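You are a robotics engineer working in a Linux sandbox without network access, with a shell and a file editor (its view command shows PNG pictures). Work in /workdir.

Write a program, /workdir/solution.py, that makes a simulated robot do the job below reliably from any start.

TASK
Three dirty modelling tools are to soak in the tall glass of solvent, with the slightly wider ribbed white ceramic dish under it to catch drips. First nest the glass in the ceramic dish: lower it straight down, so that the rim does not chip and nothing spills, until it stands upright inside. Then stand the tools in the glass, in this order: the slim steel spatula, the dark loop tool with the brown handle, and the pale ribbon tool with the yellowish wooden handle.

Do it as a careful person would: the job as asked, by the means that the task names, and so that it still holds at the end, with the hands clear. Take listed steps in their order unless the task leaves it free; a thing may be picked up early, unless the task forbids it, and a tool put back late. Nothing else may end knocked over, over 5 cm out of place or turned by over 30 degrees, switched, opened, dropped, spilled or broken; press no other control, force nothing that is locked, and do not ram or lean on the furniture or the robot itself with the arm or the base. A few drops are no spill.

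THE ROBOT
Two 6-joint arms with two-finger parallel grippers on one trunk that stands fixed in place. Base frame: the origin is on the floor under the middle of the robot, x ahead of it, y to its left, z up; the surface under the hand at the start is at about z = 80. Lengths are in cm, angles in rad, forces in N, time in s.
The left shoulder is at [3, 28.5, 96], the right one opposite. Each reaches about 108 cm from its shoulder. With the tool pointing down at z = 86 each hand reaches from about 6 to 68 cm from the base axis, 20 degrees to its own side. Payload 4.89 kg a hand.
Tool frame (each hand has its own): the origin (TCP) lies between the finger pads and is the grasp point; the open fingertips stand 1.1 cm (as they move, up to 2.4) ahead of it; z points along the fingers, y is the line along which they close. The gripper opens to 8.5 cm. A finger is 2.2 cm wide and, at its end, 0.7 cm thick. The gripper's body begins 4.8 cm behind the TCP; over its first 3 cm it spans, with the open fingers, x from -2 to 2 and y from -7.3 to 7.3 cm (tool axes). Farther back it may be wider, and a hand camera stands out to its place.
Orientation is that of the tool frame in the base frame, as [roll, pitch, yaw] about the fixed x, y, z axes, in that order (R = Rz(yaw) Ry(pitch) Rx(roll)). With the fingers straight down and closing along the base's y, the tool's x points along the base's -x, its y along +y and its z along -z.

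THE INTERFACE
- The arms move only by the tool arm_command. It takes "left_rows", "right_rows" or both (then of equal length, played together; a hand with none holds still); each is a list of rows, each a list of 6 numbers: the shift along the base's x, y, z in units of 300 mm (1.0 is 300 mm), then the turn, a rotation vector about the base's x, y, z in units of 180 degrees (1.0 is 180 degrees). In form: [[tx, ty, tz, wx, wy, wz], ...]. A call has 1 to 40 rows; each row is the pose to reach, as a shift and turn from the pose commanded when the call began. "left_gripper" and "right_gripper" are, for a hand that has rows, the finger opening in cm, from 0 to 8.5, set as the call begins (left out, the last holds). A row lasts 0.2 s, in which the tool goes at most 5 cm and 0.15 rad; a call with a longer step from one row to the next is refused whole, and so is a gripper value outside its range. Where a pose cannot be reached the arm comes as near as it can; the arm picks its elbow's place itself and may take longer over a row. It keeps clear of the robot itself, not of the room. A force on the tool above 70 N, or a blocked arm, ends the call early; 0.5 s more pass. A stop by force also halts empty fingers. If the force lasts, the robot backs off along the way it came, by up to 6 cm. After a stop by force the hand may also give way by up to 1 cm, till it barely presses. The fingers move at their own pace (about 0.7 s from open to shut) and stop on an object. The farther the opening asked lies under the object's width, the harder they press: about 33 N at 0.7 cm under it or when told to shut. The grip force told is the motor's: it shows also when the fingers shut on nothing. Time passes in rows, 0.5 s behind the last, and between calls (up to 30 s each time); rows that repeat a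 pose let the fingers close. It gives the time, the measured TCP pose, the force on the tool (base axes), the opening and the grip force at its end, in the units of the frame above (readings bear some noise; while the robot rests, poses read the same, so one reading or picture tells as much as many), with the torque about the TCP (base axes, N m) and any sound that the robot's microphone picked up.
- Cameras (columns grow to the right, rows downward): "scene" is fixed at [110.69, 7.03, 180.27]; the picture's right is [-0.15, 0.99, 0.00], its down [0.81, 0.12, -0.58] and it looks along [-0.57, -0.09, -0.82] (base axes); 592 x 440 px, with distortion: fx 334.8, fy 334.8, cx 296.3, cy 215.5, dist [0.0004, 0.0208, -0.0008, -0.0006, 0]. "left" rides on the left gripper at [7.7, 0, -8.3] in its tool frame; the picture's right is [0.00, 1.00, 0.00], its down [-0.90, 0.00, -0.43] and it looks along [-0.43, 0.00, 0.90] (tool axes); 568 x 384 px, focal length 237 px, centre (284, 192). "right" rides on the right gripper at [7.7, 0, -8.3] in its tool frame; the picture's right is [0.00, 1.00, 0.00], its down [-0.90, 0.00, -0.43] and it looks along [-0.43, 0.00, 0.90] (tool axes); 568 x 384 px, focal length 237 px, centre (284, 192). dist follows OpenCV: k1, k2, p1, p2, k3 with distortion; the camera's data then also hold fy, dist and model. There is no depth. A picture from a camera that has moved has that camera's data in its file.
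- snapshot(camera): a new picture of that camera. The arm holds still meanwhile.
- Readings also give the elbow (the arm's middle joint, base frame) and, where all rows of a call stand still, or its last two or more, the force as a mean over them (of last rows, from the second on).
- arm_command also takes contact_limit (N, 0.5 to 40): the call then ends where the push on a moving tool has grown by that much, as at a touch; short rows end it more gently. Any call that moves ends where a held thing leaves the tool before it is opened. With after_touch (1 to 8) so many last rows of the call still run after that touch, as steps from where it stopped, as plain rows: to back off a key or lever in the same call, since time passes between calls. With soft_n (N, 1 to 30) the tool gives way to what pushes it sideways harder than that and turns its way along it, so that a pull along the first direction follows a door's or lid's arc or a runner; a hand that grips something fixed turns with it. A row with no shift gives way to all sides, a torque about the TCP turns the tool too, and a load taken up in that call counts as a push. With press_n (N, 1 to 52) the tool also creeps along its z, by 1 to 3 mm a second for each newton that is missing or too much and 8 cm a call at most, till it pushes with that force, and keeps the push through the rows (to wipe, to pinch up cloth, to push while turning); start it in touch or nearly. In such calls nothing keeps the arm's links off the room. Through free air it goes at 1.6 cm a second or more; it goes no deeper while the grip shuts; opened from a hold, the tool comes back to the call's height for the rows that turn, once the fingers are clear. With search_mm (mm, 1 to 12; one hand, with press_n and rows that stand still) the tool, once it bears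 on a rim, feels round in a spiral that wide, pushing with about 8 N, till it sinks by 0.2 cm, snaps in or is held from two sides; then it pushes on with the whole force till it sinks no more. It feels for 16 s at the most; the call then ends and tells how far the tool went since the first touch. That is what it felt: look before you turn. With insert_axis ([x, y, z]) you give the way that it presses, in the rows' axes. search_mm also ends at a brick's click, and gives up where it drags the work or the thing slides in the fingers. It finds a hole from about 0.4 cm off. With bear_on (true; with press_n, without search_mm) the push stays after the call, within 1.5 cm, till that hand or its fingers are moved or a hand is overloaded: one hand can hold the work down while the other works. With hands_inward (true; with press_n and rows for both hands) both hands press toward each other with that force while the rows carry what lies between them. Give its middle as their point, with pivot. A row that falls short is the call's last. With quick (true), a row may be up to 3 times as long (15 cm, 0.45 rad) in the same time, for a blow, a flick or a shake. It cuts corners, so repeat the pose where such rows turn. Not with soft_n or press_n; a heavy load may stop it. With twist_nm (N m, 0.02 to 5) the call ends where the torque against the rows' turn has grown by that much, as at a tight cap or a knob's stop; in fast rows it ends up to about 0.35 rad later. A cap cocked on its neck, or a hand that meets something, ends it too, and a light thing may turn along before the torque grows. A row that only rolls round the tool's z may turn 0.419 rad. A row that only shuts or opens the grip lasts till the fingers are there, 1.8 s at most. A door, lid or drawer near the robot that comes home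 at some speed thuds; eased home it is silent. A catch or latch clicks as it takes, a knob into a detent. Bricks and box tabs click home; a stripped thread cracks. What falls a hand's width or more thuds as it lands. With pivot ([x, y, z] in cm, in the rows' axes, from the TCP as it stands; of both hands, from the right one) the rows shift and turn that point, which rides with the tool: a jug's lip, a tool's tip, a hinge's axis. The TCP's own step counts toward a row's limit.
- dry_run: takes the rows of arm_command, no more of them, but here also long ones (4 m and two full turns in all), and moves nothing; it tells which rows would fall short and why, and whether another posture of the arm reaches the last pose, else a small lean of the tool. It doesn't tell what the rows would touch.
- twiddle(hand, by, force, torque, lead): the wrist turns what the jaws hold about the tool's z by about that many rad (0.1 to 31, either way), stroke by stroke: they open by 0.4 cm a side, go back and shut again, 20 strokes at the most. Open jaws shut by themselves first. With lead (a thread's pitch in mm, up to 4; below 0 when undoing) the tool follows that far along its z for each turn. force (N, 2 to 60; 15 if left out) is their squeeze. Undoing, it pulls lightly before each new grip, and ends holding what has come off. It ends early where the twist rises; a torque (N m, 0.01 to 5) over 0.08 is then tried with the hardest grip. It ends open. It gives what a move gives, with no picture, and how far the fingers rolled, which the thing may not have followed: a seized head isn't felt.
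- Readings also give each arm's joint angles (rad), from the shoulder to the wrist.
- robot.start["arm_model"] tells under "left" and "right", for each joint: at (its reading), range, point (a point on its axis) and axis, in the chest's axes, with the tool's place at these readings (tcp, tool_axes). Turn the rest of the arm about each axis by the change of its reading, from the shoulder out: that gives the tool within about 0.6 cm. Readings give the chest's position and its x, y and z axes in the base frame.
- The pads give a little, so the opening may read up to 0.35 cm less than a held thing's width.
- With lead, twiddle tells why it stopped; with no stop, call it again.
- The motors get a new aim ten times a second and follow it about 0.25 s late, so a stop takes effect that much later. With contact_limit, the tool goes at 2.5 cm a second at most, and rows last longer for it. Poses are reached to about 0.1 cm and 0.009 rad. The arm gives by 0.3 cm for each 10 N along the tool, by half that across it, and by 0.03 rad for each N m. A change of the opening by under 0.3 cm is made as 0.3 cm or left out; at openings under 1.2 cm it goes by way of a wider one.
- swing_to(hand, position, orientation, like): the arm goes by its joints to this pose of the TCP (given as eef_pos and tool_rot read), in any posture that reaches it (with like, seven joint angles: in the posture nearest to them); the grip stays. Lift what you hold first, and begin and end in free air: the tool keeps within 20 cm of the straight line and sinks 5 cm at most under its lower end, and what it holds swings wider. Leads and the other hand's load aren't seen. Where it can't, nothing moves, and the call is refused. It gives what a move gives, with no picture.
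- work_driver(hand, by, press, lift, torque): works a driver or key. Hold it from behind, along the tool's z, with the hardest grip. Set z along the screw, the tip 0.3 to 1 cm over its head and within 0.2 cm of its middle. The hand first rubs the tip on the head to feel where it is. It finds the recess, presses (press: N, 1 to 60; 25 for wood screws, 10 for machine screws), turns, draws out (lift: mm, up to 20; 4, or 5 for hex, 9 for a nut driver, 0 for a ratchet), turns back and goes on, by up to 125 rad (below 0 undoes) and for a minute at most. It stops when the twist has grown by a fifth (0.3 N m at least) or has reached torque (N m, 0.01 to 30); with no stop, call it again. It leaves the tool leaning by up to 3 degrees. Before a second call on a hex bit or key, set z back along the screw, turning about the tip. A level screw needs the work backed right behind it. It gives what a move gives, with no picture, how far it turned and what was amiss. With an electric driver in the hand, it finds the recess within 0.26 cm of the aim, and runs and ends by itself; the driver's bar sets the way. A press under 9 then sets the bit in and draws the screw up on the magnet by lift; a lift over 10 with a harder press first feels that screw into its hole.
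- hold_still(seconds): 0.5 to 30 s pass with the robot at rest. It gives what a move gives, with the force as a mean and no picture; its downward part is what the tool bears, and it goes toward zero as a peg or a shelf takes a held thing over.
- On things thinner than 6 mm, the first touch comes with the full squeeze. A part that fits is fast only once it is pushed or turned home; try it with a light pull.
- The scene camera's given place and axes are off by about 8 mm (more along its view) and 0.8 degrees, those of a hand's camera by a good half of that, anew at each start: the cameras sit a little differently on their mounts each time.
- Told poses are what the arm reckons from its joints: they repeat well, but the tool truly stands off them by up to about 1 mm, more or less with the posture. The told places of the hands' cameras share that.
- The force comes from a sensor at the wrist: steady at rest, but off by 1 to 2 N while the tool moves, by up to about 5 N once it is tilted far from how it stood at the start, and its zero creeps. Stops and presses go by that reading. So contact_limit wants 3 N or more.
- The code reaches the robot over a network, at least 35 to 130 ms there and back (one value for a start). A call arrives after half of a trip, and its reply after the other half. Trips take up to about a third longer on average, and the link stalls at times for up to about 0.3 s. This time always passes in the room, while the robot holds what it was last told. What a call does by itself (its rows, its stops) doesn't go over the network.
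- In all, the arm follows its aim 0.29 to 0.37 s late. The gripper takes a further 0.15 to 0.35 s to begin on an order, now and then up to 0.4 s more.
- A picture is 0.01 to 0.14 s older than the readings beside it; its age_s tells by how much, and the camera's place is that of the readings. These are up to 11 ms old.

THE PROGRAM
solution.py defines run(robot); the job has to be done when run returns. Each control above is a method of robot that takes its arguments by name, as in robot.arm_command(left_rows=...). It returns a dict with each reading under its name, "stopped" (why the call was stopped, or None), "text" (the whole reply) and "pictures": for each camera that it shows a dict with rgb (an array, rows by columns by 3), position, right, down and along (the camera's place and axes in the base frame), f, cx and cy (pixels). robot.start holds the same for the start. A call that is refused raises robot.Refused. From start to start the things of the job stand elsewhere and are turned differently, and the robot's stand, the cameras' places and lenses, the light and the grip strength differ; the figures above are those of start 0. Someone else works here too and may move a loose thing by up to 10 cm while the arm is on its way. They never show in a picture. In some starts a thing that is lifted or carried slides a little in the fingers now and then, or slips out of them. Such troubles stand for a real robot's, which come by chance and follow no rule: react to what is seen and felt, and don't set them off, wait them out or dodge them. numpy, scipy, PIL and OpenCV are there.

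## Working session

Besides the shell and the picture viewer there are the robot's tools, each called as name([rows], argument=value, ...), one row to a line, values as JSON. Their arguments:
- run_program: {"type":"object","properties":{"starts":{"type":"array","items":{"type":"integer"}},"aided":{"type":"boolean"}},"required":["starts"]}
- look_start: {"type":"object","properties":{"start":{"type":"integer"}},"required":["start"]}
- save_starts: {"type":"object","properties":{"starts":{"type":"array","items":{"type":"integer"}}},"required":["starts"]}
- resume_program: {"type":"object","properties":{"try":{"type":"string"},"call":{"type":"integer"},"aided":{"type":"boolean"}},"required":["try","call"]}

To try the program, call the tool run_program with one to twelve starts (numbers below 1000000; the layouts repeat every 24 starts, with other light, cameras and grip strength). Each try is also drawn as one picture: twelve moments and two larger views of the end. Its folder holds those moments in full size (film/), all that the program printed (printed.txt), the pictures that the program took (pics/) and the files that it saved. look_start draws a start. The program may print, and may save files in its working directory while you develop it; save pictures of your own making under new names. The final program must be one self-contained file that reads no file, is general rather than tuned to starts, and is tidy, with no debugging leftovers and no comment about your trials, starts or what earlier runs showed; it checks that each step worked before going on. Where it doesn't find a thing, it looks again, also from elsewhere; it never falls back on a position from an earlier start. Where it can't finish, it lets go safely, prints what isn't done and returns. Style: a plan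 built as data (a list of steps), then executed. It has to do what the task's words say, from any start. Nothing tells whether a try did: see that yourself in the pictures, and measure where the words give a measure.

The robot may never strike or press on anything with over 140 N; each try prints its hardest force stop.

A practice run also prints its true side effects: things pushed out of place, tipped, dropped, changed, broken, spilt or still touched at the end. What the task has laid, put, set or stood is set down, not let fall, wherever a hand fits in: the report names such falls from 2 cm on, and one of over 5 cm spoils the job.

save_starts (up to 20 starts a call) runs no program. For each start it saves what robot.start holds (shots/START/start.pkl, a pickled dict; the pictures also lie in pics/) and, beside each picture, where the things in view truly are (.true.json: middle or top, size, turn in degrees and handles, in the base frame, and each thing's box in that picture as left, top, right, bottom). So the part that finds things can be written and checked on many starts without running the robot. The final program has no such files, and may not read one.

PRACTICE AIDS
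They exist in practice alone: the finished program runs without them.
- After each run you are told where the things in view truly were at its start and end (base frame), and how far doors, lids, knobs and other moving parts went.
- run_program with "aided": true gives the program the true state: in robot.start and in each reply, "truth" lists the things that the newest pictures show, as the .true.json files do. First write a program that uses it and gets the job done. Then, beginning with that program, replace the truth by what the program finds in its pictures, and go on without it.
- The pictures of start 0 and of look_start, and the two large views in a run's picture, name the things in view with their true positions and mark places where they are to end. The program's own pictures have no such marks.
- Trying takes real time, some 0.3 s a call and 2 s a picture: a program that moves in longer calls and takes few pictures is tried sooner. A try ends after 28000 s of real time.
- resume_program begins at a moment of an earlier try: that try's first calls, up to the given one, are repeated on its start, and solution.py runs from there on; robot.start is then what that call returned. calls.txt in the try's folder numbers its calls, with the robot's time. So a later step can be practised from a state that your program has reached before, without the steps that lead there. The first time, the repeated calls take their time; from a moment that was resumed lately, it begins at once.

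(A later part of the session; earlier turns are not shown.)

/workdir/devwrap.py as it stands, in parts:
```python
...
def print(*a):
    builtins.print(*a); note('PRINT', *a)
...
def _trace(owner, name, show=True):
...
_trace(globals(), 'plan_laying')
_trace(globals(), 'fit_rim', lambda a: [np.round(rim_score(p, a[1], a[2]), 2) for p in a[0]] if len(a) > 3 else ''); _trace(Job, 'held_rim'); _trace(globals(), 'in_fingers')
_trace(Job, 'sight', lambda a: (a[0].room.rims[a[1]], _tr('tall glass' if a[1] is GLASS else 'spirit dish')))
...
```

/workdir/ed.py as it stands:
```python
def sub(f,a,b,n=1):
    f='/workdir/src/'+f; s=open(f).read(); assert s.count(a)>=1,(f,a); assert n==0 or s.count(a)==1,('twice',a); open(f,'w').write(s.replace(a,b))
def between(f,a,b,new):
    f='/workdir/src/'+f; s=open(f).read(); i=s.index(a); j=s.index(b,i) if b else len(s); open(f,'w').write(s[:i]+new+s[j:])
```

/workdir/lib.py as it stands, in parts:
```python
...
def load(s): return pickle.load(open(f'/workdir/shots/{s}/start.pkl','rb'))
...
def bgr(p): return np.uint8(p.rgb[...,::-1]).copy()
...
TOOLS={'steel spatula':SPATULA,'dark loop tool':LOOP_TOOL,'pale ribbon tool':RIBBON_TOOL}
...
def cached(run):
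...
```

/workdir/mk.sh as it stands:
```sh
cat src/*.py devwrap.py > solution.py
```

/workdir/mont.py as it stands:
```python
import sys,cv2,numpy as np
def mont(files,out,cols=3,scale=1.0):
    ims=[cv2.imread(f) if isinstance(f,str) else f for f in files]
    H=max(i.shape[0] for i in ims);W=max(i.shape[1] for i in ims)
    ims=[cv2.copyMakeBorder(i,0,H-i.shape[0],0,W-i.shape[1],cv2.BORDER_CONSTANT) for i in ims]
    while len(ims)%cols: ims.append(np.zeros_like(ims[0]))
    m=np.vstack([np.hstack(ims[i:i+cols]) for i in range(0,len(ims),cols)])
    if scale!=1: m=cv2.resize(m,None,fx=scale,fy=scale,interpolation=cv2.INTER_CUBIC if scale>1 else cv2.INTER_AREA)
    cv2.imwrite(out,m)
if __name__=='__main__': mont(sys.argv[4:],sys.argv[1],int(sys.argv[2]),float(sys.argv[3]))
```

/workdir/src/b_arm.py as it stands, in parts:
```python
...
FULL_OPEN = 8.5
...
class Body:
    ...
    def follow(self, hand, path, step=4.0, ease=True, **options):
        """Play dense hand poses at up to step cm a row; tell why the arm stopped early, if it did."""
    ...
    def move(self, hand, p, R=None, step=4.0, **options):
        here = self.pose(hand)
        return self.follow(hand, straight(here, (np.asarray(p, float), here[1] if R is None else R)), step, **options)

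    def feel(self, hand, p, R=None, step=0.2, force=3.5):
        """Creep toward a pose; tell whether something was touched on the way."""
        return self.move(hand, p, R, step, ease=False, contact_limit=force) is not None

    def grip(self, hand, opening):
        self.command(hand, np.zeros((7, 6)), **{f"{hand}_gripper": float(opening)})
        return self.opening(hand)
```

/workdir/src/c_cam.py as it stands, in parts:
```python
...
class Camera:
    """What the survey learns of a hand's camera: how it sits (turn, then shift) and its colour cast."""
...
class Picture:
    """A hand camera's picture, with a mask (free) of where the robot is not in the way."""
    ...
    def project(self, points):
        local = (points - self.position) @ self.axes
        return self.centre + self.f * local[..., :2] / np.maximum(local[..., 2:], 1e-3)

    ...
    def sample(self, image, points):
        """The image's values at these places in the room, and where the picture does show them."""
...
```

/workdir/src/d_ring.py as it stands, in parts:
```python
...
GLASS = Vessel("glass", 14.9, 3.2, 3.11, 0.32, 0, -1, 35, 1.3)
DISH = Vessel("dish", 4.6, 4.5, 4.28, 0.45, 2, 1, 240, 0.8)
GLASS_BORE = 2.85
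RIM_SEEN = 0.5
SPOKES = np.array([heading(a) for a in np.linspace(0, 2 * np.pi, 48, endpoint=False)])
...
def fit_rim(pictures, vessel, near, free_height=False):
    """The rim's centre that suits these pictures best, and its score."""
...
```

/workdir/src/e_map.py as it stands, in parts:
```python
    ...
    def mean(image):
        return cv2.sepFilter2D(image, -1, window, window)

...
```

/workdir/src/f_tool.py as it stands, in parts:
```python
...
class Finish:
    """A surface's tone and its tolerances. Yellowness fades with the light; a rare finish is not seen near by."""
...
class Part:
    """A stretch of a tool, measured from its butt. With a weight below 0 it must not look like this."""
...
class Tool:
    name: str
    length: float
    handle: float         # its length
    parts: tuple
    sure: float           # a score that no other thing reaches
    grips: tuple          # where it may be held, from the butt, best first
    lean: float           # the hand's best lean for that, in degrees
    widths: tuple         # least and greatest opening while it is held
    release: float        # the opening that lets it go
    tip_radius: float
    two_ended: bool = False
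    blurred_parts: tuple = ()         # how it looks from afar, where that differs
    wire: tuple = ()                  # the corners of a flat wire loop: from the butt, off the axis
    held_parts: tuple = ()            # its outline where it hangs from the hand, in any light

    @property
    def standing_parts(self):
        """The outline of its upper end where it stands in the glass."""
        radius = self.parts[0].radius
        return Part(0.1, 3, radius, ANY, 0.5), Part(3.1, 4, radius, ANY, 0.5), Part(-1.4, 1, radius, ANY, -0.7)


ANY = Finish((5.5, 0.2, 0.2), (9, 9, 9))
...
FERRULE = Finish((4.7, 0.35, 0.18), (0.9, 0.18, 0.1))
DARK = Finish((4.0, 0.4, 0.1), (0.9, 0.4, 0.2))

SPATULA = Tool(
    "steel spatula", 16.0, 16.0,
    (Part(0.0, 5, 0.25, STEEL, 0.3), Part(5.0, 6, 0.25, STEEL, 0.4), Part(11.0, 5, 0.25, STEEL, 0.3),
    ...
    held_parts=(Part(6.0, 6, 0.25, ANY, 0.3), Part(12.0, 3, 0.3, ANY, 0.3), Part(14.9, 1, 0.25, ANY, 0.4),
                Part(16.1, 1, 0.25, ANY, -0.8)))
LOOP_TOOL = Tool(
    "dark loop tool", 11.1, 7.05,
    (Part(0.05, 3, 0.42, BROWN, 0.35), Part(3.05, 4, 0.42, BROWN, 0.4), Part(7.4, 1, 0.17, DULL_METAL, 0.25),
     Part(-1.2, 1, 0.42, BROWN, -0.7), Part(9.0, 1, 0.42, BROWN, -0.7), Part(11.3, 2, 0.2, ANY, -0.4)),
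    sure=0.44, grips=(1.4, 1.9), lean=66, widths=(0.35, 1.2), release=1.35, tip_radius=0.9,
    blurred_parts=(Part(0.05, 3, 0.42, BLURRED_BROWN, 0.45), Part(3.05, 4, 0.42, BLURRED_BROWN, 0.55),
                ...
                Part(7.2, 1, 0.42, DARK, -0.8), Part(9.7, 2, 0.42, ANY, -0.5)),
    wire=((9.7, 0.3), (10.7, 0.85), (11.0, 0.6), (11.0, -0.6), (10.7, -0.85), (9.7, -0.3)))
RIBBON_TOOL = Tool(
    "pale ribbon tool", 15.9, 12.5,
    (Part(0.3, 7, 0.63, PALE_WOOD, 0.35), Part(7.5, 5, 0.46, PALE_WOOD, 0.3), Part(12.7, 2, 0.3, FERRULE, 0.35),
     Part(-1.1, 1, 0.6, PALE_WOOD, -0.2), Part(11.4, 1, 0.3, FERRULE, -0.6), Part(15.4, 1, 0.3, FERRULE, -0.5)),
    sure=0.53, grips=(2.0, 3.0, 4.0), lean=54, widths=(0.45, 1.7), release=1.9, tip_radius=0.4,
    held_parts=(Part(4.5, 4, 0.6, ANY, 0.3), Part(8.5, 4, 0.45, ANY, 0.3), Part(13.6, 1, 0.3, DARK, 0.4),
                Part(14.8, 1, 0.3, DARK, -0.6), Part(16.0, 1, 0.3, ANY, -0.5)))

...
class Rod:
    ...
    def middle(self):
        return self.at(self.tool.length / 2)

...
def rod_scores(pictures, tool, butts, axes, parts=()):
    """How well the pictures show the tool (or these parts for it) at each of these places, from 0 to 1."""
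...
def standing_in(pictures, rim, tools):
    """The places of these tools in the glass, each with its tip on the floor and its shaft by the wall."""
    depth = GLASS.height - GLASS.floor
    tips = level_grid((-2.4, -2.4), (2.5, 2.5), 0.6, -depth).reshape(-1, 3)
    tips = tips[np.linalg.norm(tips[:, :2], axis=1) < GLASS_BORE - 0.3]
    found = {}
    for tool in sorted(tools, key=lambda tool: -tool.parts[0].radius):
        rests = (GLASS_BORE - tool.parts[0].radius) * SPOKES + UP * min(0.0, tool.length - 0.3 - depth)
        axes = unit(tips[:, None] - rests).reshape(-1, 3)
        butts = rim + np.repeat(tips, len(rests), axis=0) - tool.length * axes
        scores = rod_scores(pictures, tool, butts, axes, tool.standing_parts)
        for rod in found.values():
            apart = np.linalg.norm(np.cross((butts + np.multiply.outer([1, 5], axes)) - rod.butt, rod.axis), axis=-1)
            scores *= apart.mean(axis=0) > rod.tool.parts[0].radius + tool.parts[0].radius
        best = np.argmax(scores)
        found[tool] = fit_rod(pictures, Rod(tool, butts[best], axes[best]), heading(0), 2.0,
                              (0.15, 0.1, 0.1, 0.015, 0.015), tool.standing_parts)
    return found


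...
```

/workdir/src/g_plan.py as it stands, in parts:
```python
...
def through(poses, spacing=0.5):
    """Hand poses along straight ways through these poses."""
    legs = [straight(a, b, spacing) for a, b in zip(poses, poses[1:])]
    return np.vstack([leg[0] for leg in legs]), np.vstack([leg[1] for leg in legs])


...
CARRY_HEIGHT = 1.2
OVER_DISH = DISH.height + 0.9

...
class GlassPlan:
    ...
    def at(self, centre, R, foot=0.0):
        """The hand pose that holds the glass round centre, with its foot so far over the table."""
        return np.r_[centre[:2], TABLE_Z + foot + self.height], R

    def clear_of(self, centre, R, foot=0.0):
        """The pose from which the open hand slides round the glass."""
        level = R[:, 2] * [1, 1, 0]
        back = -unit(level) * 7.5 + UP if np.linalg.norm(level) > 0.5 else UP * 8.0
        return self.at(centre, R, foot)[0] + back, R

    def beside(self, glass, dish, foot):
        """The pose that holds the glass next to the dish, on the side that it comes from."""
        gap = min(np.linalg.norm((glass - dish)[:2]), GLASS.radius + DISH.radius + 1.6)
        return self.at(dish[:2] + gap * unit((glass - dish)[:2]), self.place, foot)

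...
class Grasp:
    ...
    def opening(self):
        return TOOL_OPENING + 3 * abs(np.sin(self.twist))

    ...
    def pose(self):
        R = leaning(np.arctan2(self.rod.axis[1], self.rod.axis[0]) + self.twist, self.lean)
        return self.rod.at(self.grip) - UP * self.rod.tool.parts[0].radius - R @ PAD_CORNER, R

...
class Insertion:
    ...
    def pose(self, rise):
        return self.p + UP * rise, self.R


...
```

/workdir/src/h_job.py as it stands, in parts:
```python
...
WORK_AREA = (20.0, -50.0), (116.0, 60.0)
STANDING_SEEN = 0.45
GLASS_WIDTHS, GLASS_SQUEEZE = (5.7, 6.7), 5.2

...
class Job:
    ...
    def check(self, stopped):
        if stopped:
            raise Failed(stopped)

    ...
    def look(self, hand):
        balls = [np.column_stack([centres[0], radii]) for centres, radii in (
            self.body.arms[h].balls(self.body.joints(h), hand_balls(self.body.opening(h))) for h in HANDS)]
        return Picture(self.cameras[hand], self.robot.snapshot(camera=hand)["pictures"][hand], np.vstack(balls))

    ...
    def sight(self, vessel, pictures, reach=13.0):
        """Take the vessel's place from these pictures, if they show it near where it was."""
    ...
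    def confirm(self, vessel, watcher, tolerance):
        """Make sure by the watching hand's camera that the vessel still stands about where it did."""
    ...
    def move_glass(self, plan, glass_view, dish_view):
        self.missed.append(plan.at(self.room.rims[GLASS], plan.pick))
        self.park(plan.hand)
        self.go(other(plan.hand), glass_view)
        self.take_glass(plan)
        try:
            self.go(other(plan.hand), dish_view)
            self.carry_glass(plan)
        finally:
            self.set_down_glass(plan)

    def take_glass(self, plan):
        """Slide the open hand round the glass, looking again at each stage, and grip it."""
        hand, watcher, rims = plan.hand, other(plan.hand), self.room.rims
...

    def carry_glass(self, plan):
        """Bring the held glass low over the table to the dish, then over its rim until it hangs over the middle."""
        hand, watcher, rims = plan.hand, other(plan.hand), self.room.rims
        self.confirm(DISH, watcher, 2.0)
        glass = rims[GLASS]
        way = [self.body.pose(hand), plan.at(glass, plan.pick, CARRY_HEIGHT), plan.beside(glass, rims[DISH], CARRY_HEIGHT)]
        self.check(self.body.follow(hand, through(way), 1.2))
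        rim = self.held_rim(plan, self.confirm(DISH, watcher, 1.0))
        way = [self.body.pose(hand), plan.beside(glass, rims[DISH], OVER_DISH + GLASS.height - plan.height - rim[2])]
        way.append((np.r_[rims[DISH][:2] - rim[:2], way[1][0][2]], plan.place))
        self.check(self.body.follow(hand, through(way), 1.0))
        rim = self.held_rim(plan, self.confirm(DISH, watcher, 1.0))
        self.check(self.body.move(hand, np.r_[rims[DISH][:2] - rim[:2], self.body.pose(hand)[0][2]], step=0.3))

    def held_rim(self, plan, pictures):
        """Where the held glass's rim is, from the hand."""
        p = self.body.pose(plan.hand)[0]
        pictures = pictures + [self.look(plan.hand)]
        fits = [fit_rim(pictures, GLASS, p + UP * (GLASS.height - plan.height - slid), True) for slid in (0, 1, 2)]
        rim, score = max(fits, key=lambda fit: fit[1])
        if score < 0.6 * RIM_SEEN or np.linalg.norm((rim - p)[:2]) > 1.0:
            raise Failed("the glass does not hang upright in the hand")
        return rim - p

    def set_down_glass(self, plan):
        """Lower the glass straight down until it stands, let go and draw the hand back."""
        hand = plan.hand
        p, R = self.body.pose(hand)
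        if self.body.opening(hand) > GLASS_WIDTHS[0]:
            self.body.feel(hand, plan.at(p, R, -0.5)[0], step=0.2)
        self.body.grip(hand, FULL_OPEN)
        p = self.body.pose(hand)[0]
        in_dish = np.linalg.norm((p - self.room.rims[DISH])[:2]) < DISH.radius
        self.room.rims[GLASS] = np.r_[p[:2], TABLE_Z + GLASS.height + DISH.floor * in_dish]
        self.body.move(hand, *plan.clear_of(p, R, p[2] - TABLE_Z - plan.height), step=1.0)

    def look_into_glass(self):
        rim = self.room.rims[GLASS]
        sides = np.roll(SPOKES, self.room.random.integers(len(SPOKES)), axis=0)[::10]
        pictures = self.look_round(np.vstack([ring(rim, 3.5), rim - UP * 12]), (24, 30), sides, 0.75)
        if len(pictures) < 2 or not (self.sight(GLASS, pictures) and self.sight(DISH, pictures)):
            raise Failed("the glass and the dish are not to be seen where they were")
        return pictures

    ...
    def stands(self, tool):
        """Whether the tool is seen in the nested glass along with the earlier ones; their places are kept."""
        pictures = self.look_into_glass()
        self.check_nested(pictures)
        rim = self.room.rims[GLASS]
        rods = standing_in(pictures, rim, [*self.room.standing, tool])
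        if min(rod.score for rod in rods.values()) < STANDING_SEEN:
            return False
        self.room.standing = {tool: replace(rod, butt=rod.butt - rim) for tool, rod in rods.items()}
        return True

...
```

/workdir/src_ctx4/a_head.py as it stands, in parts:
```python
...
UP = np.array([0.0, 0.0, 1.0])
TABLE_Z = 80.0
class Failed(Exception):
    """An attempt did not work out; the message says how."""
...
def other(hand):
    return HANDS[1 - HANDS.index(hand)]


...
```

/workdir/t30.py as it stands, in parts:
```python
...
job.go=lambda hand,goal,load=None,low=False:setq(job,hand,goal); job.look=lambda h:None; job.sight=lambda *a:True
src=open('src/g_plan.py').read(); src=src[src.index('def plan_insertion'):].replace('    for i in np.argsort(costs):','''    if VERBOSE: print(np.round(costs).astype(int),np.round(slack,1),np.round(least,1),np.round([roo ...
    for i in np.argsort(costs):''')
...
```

```bash
cd /workdir && cp -r src src_ctx5 && cat > e1.py <<'EOF'
from ed import *
s=open('src/h_job.py').read()
a=s.index("    def carry_glass(self, plan):"); b=s.index("    def look_into_glass(self):")
s=s[:a]+'''    def carry_glass(self, plan):
        """Bring the held glass low over the table to the dish, then over its rim until it hangs over the middle."""
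        hand, watcher, rims = plan.hand, other(plan.hand), self.room.rims
        self.confirm(DISH, watcher, 2.0)
        way = [plan.at(rims[GLASS], plan.pick, CARRY_HEIGHT), plan.beside(rims[GLASS], rims[DISH], CARRY_HEIGHT)]
        self.check(self.body.follow(hand, through([self.body.pose(hand), *way]), 1.2))
        foot = OVER_DISH + self.glass_slide(plan, self.confirm(DISH, watcher, 1.0))
        dish = rims[DISH]
        way = [plan.beside(rims[GLASS], dish, foot), plan.at(dish, plan.place, foot)]
        self.check(self.body.follow(hand, through([self.body.pose(hand), *way]), 1.0))
        if self.sight(DISH, [self.look(watcher)]) and np.linalg.norm(rims[DISH] - dish) > 0.7:
            rims[DISH] = rims[DISH] + 0
            raise Failed("the dish has been moved")

    def glass_slide(self, plan, pictures):
        """How far the held glass has slid down in the fingers."""
        pictures = pictures + [self.look(plan.hand)]
        rim = self.body.pose(plan.hand)[0] + UP * (GLASS.height - plan.height)
        score, slid = max((fit_rim(pictures, GLASS, rim - UP * slid)[1], slid) for slid in np.arange(-0.1, 1.5, 0.25))
        if score < 0.6 * RIM_SEEN:
            raise Failed("the glass does not hang upright in the hand")
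        return slid

    def set_down_glass(self, plan, centred):
        """Lower the glass straight down, into the dish or else beside it; let go and draw the hand back."""
        hand, rims = plan.hand, self.room.rims
        p, R = self.body.pose(hand)
        foot = p[2] - TABLE_Z - plan.height
        places = [(p, R)] * bool(centred or foot < DISH.height) + [plan.beside(rims[GLASS], rims[DISH], foot)]
        for place in places:
            if self.body.opening(hand) < GLASS_WIDTHS[0]:
                break
            self.body.follow(hand, through([self.body.pose(hand), (p, R), place]), 1.0)
            self.body.feel(hand, *plan.at(*place, -0.5), step=0.2)
            if self.body.pose(hand)[0][2] - TABLE_Z - plan.height < DISH.height - 0.5:
                break
        self.body.grip(hand, FULL_OPEN)
        p, R = self.body.pose(hand)
        in_dish = np.linalg.norm((p - rims[DISH])[:2]) < DISH.radius
        rims[GLASS] = np.r_[p[:2], TABLE_Z + GLASS.height + DISH.floor * in_dish]
        self.body.move(hand, *plan.clear_of(p, R, p[2] - TABLE_Z - plan.height), step=1.0)

'''+s[b:]
s=s.replace("            rims[DISH] = rims[DISH] + 0\n","")
s=s.replace('''            self.carry_glass(plan)
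        finally:
            self.set_down_glass(plan)
''','''            self.carry_glass(plan)
        except Failed:
            self.set_down_glass(plan, centred=False)
            raise
        self.set_down_glass(plan, centred=True)
''')
open('src/h_job.py','w').write(s)
sub('g_plan.py',"OVER_DISH = DISH.height + 0.9","OVER_DISH = DISH.height + 1.3")
sub('g_plan.py',"        gap = min(np.linalg.norm((glass - dish)[:2]), GLASS.radius + DISH.radius + 1.6)\n","        touching = GLASS.radius + DISH.radius\n        gap = np.clip(np.linalg.norm((glass - dish)[:2]), touching + 0.5, touching + 1.6)\n")
d=open('devwrap.py').read().replace("_trace(Job, 'held_rim')","_trace(Job, 'glass_slide')"); open('devwrap.py','w').write(d)
EOF
python e1.py && cat > t33.py <<'EOF'
from lib import *
import sys
# slide estimates on logged pictures
for run in sys.argv[1:]:
    P,b=cached(run)
    for i,p in enumerate(P):
        if p.tag.endswith('held_rim'):
            pics=[P[i-1],p]; h=p.hand; pos=np.array(p.now[h+'_eef_pos'])
            height=10.0 if '137' in run else 7.0
            rim=pos+UP*(GLASS.height-height)
            print(run[9:],i,np.array([fit_rim(pics,GLASS,rim-UP*s)[1] for s in np.arange(-0.1,1.5,0.25)]))
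EOF
python t33.py runs/019_start137 runs/019_start4 runs/019_start11 runs/019_start122 runs/019_start127 runs/019_start143 runs/019_start130
```

```text
start137 37 [0.38 0.42 0.34 0.28 0.28 0.18 0.13]
start137 39 [0.39 0.31 0.37 0.36 0.25 0.14 0.15]
start4 37 [0.82 0.58 0.5  0.18 0.18 0.11 0.16]
start4 39 [0.76 0.73 0.55 0.39 0.25 0.1  0.04]
start11 37 [0.74 0.51 0.46 0.27 0.19 0.14 0.06]
start11 39 [0.78 0.66 0.59 0.3  0.14 0.13 0.13]
start122 37 [0.7  0.54 0.46 0.38 0.21 0.15 0.07]
start122 39 [0.75 0.58 0.45 0.36 0.23 0.14 0.09]
start127 37 [0.82 0.67 0.39 0.19 0.14 0.1  0.12]
start127 39 [0.79 0.7  0.63 0.29 0.14 0.09 0.07]
start143 37 [0.58 0.31 0.39 0.23 0.24 0.15 0.09]
start143 39 [0.42 0.37 0.19 0.22 0.27 0.14 0.03]
start130 37 [0.83 0.64 0.51 0.09 0.09 0.13 0.14]
start130 39 [0.71 0.6  0.57 0.39 0.28 0.07 0.15]
```

```bash
cd /workdir && cat > t34.py <<'EOF'
from lib import *
import sys,time
# collect in-glass picture sets
out=[]
for run in sys.argv[1:]:
    P,b=cached(run)
    sets=[]
    for i,p in enumerate(P):
        if p.tag.split('/')[-1] in('look_into_glass',):
            if sets and sets[-1][-1]==i-1 and len(sets[-1])<5: sets[-1].append(i)
            else: sets.append([i])
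    for ix in sets:
        T={}
        for p in P[:ix[-1]+1]: T.update(p.truth)
        if 'tall glass' not in T: continue
        rim=np.array(T['tall glass']['centre'])+UP*7.4
        present=[n for n,t in TOOLS.items() if n in T and np.linalg.norm(np.array(T[n]['centre'][:2])-rim[:2])<3]
        pics=[]
        for i in ix:
            p=P[i]; pics.append((dict(p.__dict__,camera=None,grey=None),p.camera.cast))
        out.append((run,ix[0],rim,present,pics,{n:T[n] for n in present}))
pickle.dump(out,open('inglass.pkl','wb'))
print(len(out))
EOF
python t34.py runs/019_start137 runs/019_start4 runs/019_start11 runs/019_start122 runs/019_start127 runs/019_start143 runs/019_start130
cat > t35.py <<'EOF'
from lib import *
def sets():
    for run,i0,rim,present,pics,T in pickle.load(open('inglass.pkl','rb')):
        P=[]
        for d,cast in pics:
            p=Picture.__new__(Picture); p.__dict__=d; p.camera=Camera(); p.camera.cast=cast; p.grey=p.rgb@np.float32([.3,.5,.2]); P.append(p)
        yield run,i0,rim,[TOOLS[n] for n in present],P
if __name__=='__main__':
    rows=[]
    for run,i0,rim,present,P in sets():
        if len(present)<3 or len(rows)>=4: continue
        F=standing_in(P,rim,present); row=[]
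        for p in P:
            c=p.project(rim-UP*3); k=p.f/np.linalg.norm(p.position-rim)*7
            M=np.float32([[260/(2*k),0,130-c[0]*260/(2*k)],[0,260/(2*k),130-c[1]*260/(2*k)]])
            row.append(cv2.warpAffine(bgr(p),M,(260,260),flags=cv2.INTER_CUBIC))
        rows.append(np.hstack(row))
        for t,r in F.items():
            tones=np.array([p.sample(p.tones,r.at(np.array([0.7,1.5,3,5,7])))[0] for p in P])
            print(run[9:],t.name[:5],np.median(tones,axis=0).round(2).tolist())
    cv2.imwrite('v/inglass.png',np.vstack(rows))
EOF
python t35.py | sed 's/0000[0-9]*//g; s/9999[0-9]*/9/g' | cut -c1-200
```

```text
28
start137 pale  [[5.579, 0.37, 0.27], [5.159, 0.419, 0.18], [4.98, 0.449, 0.18], [4.71, 0.33, 0.15], [4.869, 0.349, 0.14]]
start137 dark  [[4.96, 0.439, 0.159], [5.239, 0.209, 0.129], [4.929, 0.28, 0.129], [5.09, 0.239, 0.14], [5.19, 0.15, 0.129]]
start137 steel [[5.219, 0.209, 0.129], [4.8, 0.219, 0.129], [4.48, 0.28, 0.14], [4.719, 0.23, 0.14], [5.239, 0.2, 0.129]]
start4 pale  [[5.48, 0.37, 0.25], [5.38, 0.419, 0.23], [5.269, 0.409, 0.209], [5.409, 0.37, 0.15], [5.46, 0.349, 0.17]]
start4 dark  [[4.86, 0.33, 0.159], [4.4, 0.419, 0.1], [4.369, 0.37, 0.159], [4.909, 0.319, 0.159], [5.449, 0.17, 0.119]]
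start4 steel [[5.53, 0.219, 0.17], [5.36, 0.239, 0.18], [5.53, 0.18, 0.15], [5.579, 0.2, 0.17], [5.3, 0.129, 0.14]]
start11 pale  [[5.809, 0.37, 0.27], [5.48, 0.449, 0.23], [5.369, 0.469, 0.219], [5.329, 0.439, 0.209], [5.539, 0.33, 0.189]]
start11 dark  [[5.719, 0.239, 0.159], [4.78, 0.36, 0.159], [4.679, 0.36, 0.17], [5.23, 0.28, 0.14], [5.76, 0.119, 0.1]]
start11 steel [[5.329, 0.239, 0.209], [5.36, 0.25, 0.2], [5.57, 0.219, 0.2], [5.69, 0.209, 0.18], [5.789, 0.2, 0.18]]
start122 pale  [[5.9, 0.34, 0.27], [5.389, 0.4, 0.239], [5.13, 0.479, 0.209], [5.139, 0.389, 0.189], [5.219, 0.349, 0.18]]
start122 dark  [[5.09, 0.43, 0.14], [4.92, 0.409, 0.15], [4.869, 0.36, 0.159], [5.219, 0.3, 0.15], [5.289, 0.15, 0.109]]
start122 steel [[5.44, 0.25, 0.2], [5.429, 0.259, 0.2], [5.3, 0.23, 0.15], [5.19, 0.23, 0.17], [5.3, 0.209, 0.17]]
```

View /workdir/v/inglass.png

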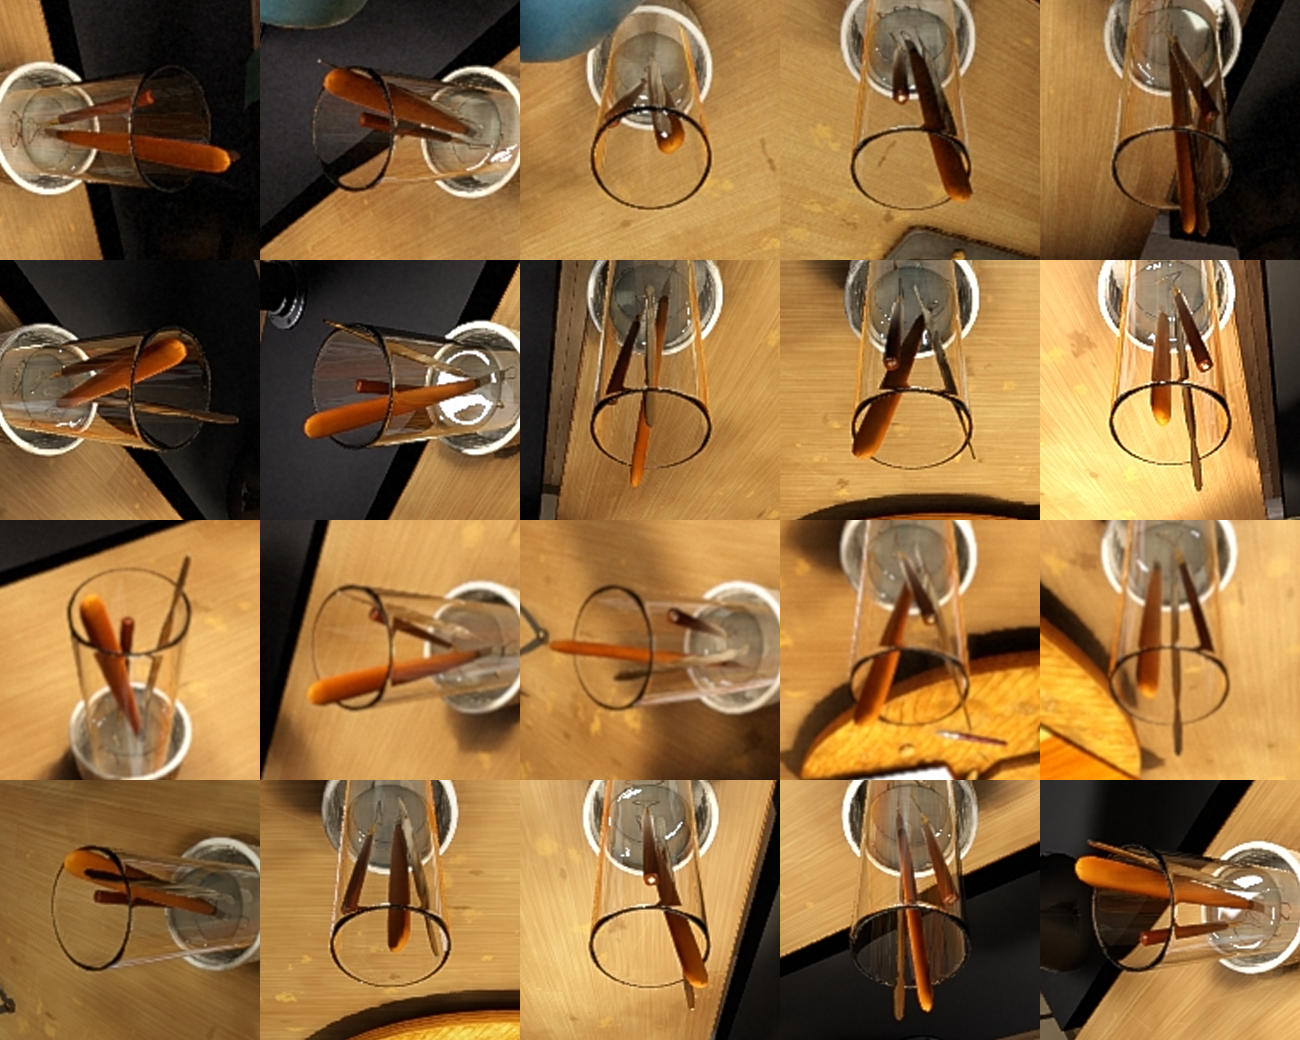

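```bash
cd /workdir && cat > t36.py <<'EOF'
from t35 import *
import sys
OR=Finish((5.5,0.40,0.24),(1.3,0.11,0.08)); DB=Finish((4.8,0.40,0.15),(0.9,0.17,0.08))
def parts(self):
    r=self.parts[0].radius
    if self is RIBBON_TOOL: return Part(0.1,3,r,OR,0.6),Part(3.1,4,r,ANY,0.4),Part(-1.4,1,r,ANY,-0.7)
    if self is LOOP_TOOL: return Part(0.1,3,r,DB,0.6),Part(3.1,3,r,ANY,0.4),Part(-1.4,1,r,ANY,-0.7)
    return Part(0.1,2,r,ANY,0.5),Part(2.6,5,r,ANY,0.5),Part(-1.4,1,r,ANY,-0.7)
if sys.argv[1]=='1': Tool.standing_parts=property(parts)
pres={t.name:[] for t in TOOLS.values()}; ab={t.name:[] for t in TOOLS.values()}; newest={t.name:[] for t in TOOLS.values()}
for run,i0,rim,present,P in sets():
    for k,r in standing_in(P,rim,present).items(): (newest if k is present[-1] else pres)[k.name].append(r.score)
    nxt=[t for t in TOOLS.values() if t not in present][:1]
    if nxt:
        F=standing_in(P,rim,present+nxt); ab[nxt[0].name].append([F[nxt[0]].score,min(r.score for r in F.values())])
for n in pres: print(n,'\n newest',np.sort(newest[n]),'\n earlier',np.sort(pres[n]),'\n absent own',np.array(ab[n])[:,0],'min',np.array(ab[n])[:,1])
EOF
python t36.py 0 > o0.txt & python t36.py 1 > o1.txt; wait; cat o0.txt; echo; cat o1.txt
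```

```text
steel spatula 
 newest [0.59 0.64 0.71 0.73 0.73 0.74 0.8 ] 
 earlier [0.56 0.6  0.63 0.64 0.67 0.68 0.7  0.7  0.71 0.71 0.73 0.75 0.81 0.81] 
 absent own [0.5  0.35 0.31 0.47 0.31 0.44 0.37] min [0.5  0.35 0.31 0.47 0.31 0.44 0.37]
dark loop tool 
 newest [0.68 0.8  0.83 0.84 0.84 0.85 0.88] 
 earlier [0.64 0.67 0.7  0.7  0.75 0.77 0.81] 
 absent own [0.47 0.49 0.5  0.41 0.42 0.42 0.44] min [0.47 0.49 0.5  0.41 0.42 0.42 0.44]
pale ribbon tool 
 newest [0.71 0.85 0.88 0.88 0.9  0.91 0.91] 
 earlier [] 
 absent own [0.59 0.61 0.45 0.64 0.58 0.55 0.59] min [0.57 0.61 0.45 0.62 0.42 0.55 0.59]

steel spatula 
 newest [0.62 0.64 0.73 0.73 0.74 0.74 0.8 ] 
 earlier [0.58 0.62 0.64 0.64 0.65 0.66 0.69 0.71 0.72 0.72 0.76 0.77 0.79 0.81] 
 absent own [0.46 0.4  0.31 0.48 0.27 0.34 0.38] min [0.46 0.4  0.31 0.48 0.27 0.34 0.38]
dark loop tool 
 newest [0.71 0.79 0.8  0.8  0.82 0.82 0.85] 
 earlier [0.66 0.66 0.67 0.68 0.68 0.75 0.81] 
 absent own [0.36 0.31 0.26 0.29 0.2  0.27 0.22] min [0.36 0.31 0.26 0.29 0.2  0.27 0.22]
pale ribbon tool 
 newest [0.46 0.77 0.79 0.79 0.85 0.89 0.9 ] 
 earlier [] 
 absent own [0.22 0.21 0.26 0.28 0.25 0.24 0.26] min [0.22 0.21 0.26 0.28 0.25 0.24 0.26]
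```

```bash
cd /workdir && cat > t37.py <<'EOF'
import sys; sys.argv=['','1']
exec(open('t36.py').read().split("pres={")[0])
for run,i0,rim,present,P in sets():
    if len(present)<3: continue
    r=standing_in(P,rim,present)[RIBBON_TOOL]
    print(run,round(r.score,2),np.array([rod_scores([p],r.tool,r.butt[None],r.axis[None],r.tool.standing_parts)[0] for p in P]))
    if r.score<0.8: print(np.array([p.sample(p.tones,r.at(np.array([0.7,1.5,2.5])))[0].mean(0) for p in P]).ravel())
    if r.score<0.6:
        row=[]
        for p in P:
            c=p.project(rim-UP*3); k=p.f/np.linalg.norm(p.position-rim)*7
            M=np.float32([[260/(2*k),0,130-c[0]*260/(2*k)],[0,260/(2*k),130-c[1]*260/(2*k)]])
            im=cv2.warpAffine(bgr(p),M,(260,260),flags=cv2.INTER_CUBIC)
            for s in (0,3,7): cv2.circle(im,tuple(np.int32(M@np.r_[p.project(r.at(s)),1])),2,(0,255,0),-1)
            row.append(im)
        cv2.imwrite('v/inglass.png',np.hstack(row))
EOF
python t37.py
```

```text
runs/019_start137 0.77 [0.83 0.86 0.57 0.83 0.68]
[5.25 0.43 0.23 5.07 0.46 0.22 5.35 0.28 0.2  4.9  0.43 0.19 4.6  0.51 0.17]
runs/019_start4 0.89 [0.78 0.94 0.86 0.95 0.85]
runs/019_start11 0.85 [0.82 0.89 0.86 0.77 0.92]
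runs/019_start122 0.79 [0.72 0.9  0.89 0.78 0.62]
[5.   0.42 0.19 4.99 0.43 0.2  5.28 0.43 0.23 5.57 0.42 0.24 5.8  0.37 0.27]
runs/019_start127 0.9 [0.9  0.91 0.85 0.9  0.92]
runs/019_start143 0.79 [0.82 0.79 0.87 0.74 0.7 ]
[5.42 0.45 0.23 5.61 0.37 0.24 5.25 0.38 0.25 5.62 0.36 0.25 4.78 0.48 0.18]
runs/019_start130 0.46 [0.22 0.56 0.27 0.19 0.83]
[6.25 0.13 0.16 5.54 0.32 0.23 4.21 0.13 0.07 5.15 0.15 0.08 5.24 0.36 0.21]
```

View /workdir/v/inglass.png

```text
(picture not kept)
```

```bash
cd /workdir && cat > e2.py <<'EOF'
from ed import *
sub('f_tool.py','''    held_parts: tuple = ()            # its outline where it hangs from the hand, in any light

    @property
    def standing_parts(self):
        """The outline of its upper end where it stands in the glass."""
        radius = self.parts[0].radius
        return Part(0.1, 3, radius, ANY, 0.5), Part(3.1, 4, radius, ANY, 0.5), Part(-1.4, 1, radius, ANY, -0.7)
''','''    held_parts: tuple = ()            # its outline where it hangs from the hand, in any light
    standing_parts: tuple = ()        # how its upper end looks where it stands in the glass
    standing_sure: float = 0.0        # a score that the glass does not reach without it
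''')
sub('f_tool.py','''DARK = Finish((4.0, 0.4, 0.1), (0.9, 0.4, 0.2))
''','''DARK = Finish((4.0, 0.4, 0.1), (0.9, 0.4, 0.2))
UPRIGHT_BROWN = Finish((4.8, 0.40, 0.15), (0.9, 0.17, 0.08))
UPRIGHT_WOOD = Finish((5.4, 0.41, 0.23), (1.3, 0.11, 0.08))
''')
sub('f_tool.py','''                Part(16.1, 1, 0.25, ANY, -0.8)))''','''                Part(16.1, 1, 0.25, ANY, -0.8)),
    standing_parts=(Part(0.1, 2, 0.25, ANY, 0.5), Part(2.6, 5, 0.25, ANY, 0.5), Part(-1.4, 1, 0.25, ANY, -0.7)),
    standing_sure=0.52)''')
sub('f_tool.py','''    wire=((9.7, 0.3),''','''    standing_parts=(Part(0.1, 3, 0.42, UPRIGHT_BROWN, 0.6), Part(3.1, 3, 0.42, ANY, 0.4),
                    Part(-1.4, 1, 0.42, ANY, -0.7)),
    standing_sure=0.48,
    wire=((9.7, 0.3),''')
sub('f_tool.py','''Part(16.0, 1, 0.3, ANY, -0.5)))''','''Part(16.0, 1, 0.3, ANY, -0.5)),
    standing_parts=(Part(0.1, 3, 0.63, UPRIGHT_WOOD, 0.6), Part(3.1, 4, 0.63, ANY, 0.4),
                    Part(-1.4, 1, 0.63, ANY, -0.7)),
    standing_sure=0.45)''')
sub('f_tool.py','''each with its tip on the floor and its shaft by the wall."""''','''each with its tip on the floor, leaning on the wall or on another."""''')
sub('f_tool.py','''        rests = (GLASS_BORE - tool.parts[0].radius) * SPOKES + UP * min(0.0, tool.length - 0.3 - depth)
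''','''        rests = np.vstack([(GLASS_BORE - tool.parts[0].radius) * SPOKES, 1.6 * SPOKES[::3], 0.7 * SPOKES[::8]])
        rests += UP * min(0.0, tool.length - 0.3 - depth)
''')
sub('h_job.py',"STANDING_SEEN = 0.45\n","")
sub('h_job.py',"        if min(rod.score for rod in rods.values()) < STANDING_SEEN:\n","        if any(rod.score < rod.tool.standing_sure * (1 if rod.tool is tool else 0.7) for rod in rods.values()):\n")
EOF
python e2.py && sed -i "s/^if sys.argv\[1\]=='1'.*$//" t36.py && timeout 500 python t36.py 0
```

```text
steel spatula 
 newest [0.62 0.64 0.73 0.73 0.74 0.74 0.8 ] 
 earlier [0.58 0.62 0.64 0.64 0.65 0.66 0.69 0.69 0.71 0.72 0.76 0.77 0.79 0.81] 
 absent own [0.46 0.4  0.31 0.48 0.27 0.34 0.38] min [0.46 0.4  0.31 0.48 0.27 0.34 0.38]
dark loop tool 
 newest [0.71 0.79 0.8  0.8  0.82 0.82 0.85] 
 earlier [0.66 0.66 0.67 0.68 0.71 0.75 0.81] 
 absent own [0.36 0.31 0.26 0.29 0.23 0.22 0.27] min [0.36 0.31 0.26 0.29 0.23 0.22 0.27]
pale ribbon tool 
 newest [0.79 0.79 0.8  0.86 0.88 0.89 0.89] 
 earlier [] 
 absent own [0.22 0.23 0.26 0.29 0.26 0.25 0.25] min [0.22 0.23 0.26 0.29 0.26 0.25 0.25]
```

```bash
cd /workdir && sh mk.sh && python -c "import ast;ast.parse(open('solution.py').read())" && free -m
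```

```text
               total        used        free      shared  buff/cache   available
Mem:            3984         356        3584          13         268        3628
Swap:              0           0           0
```

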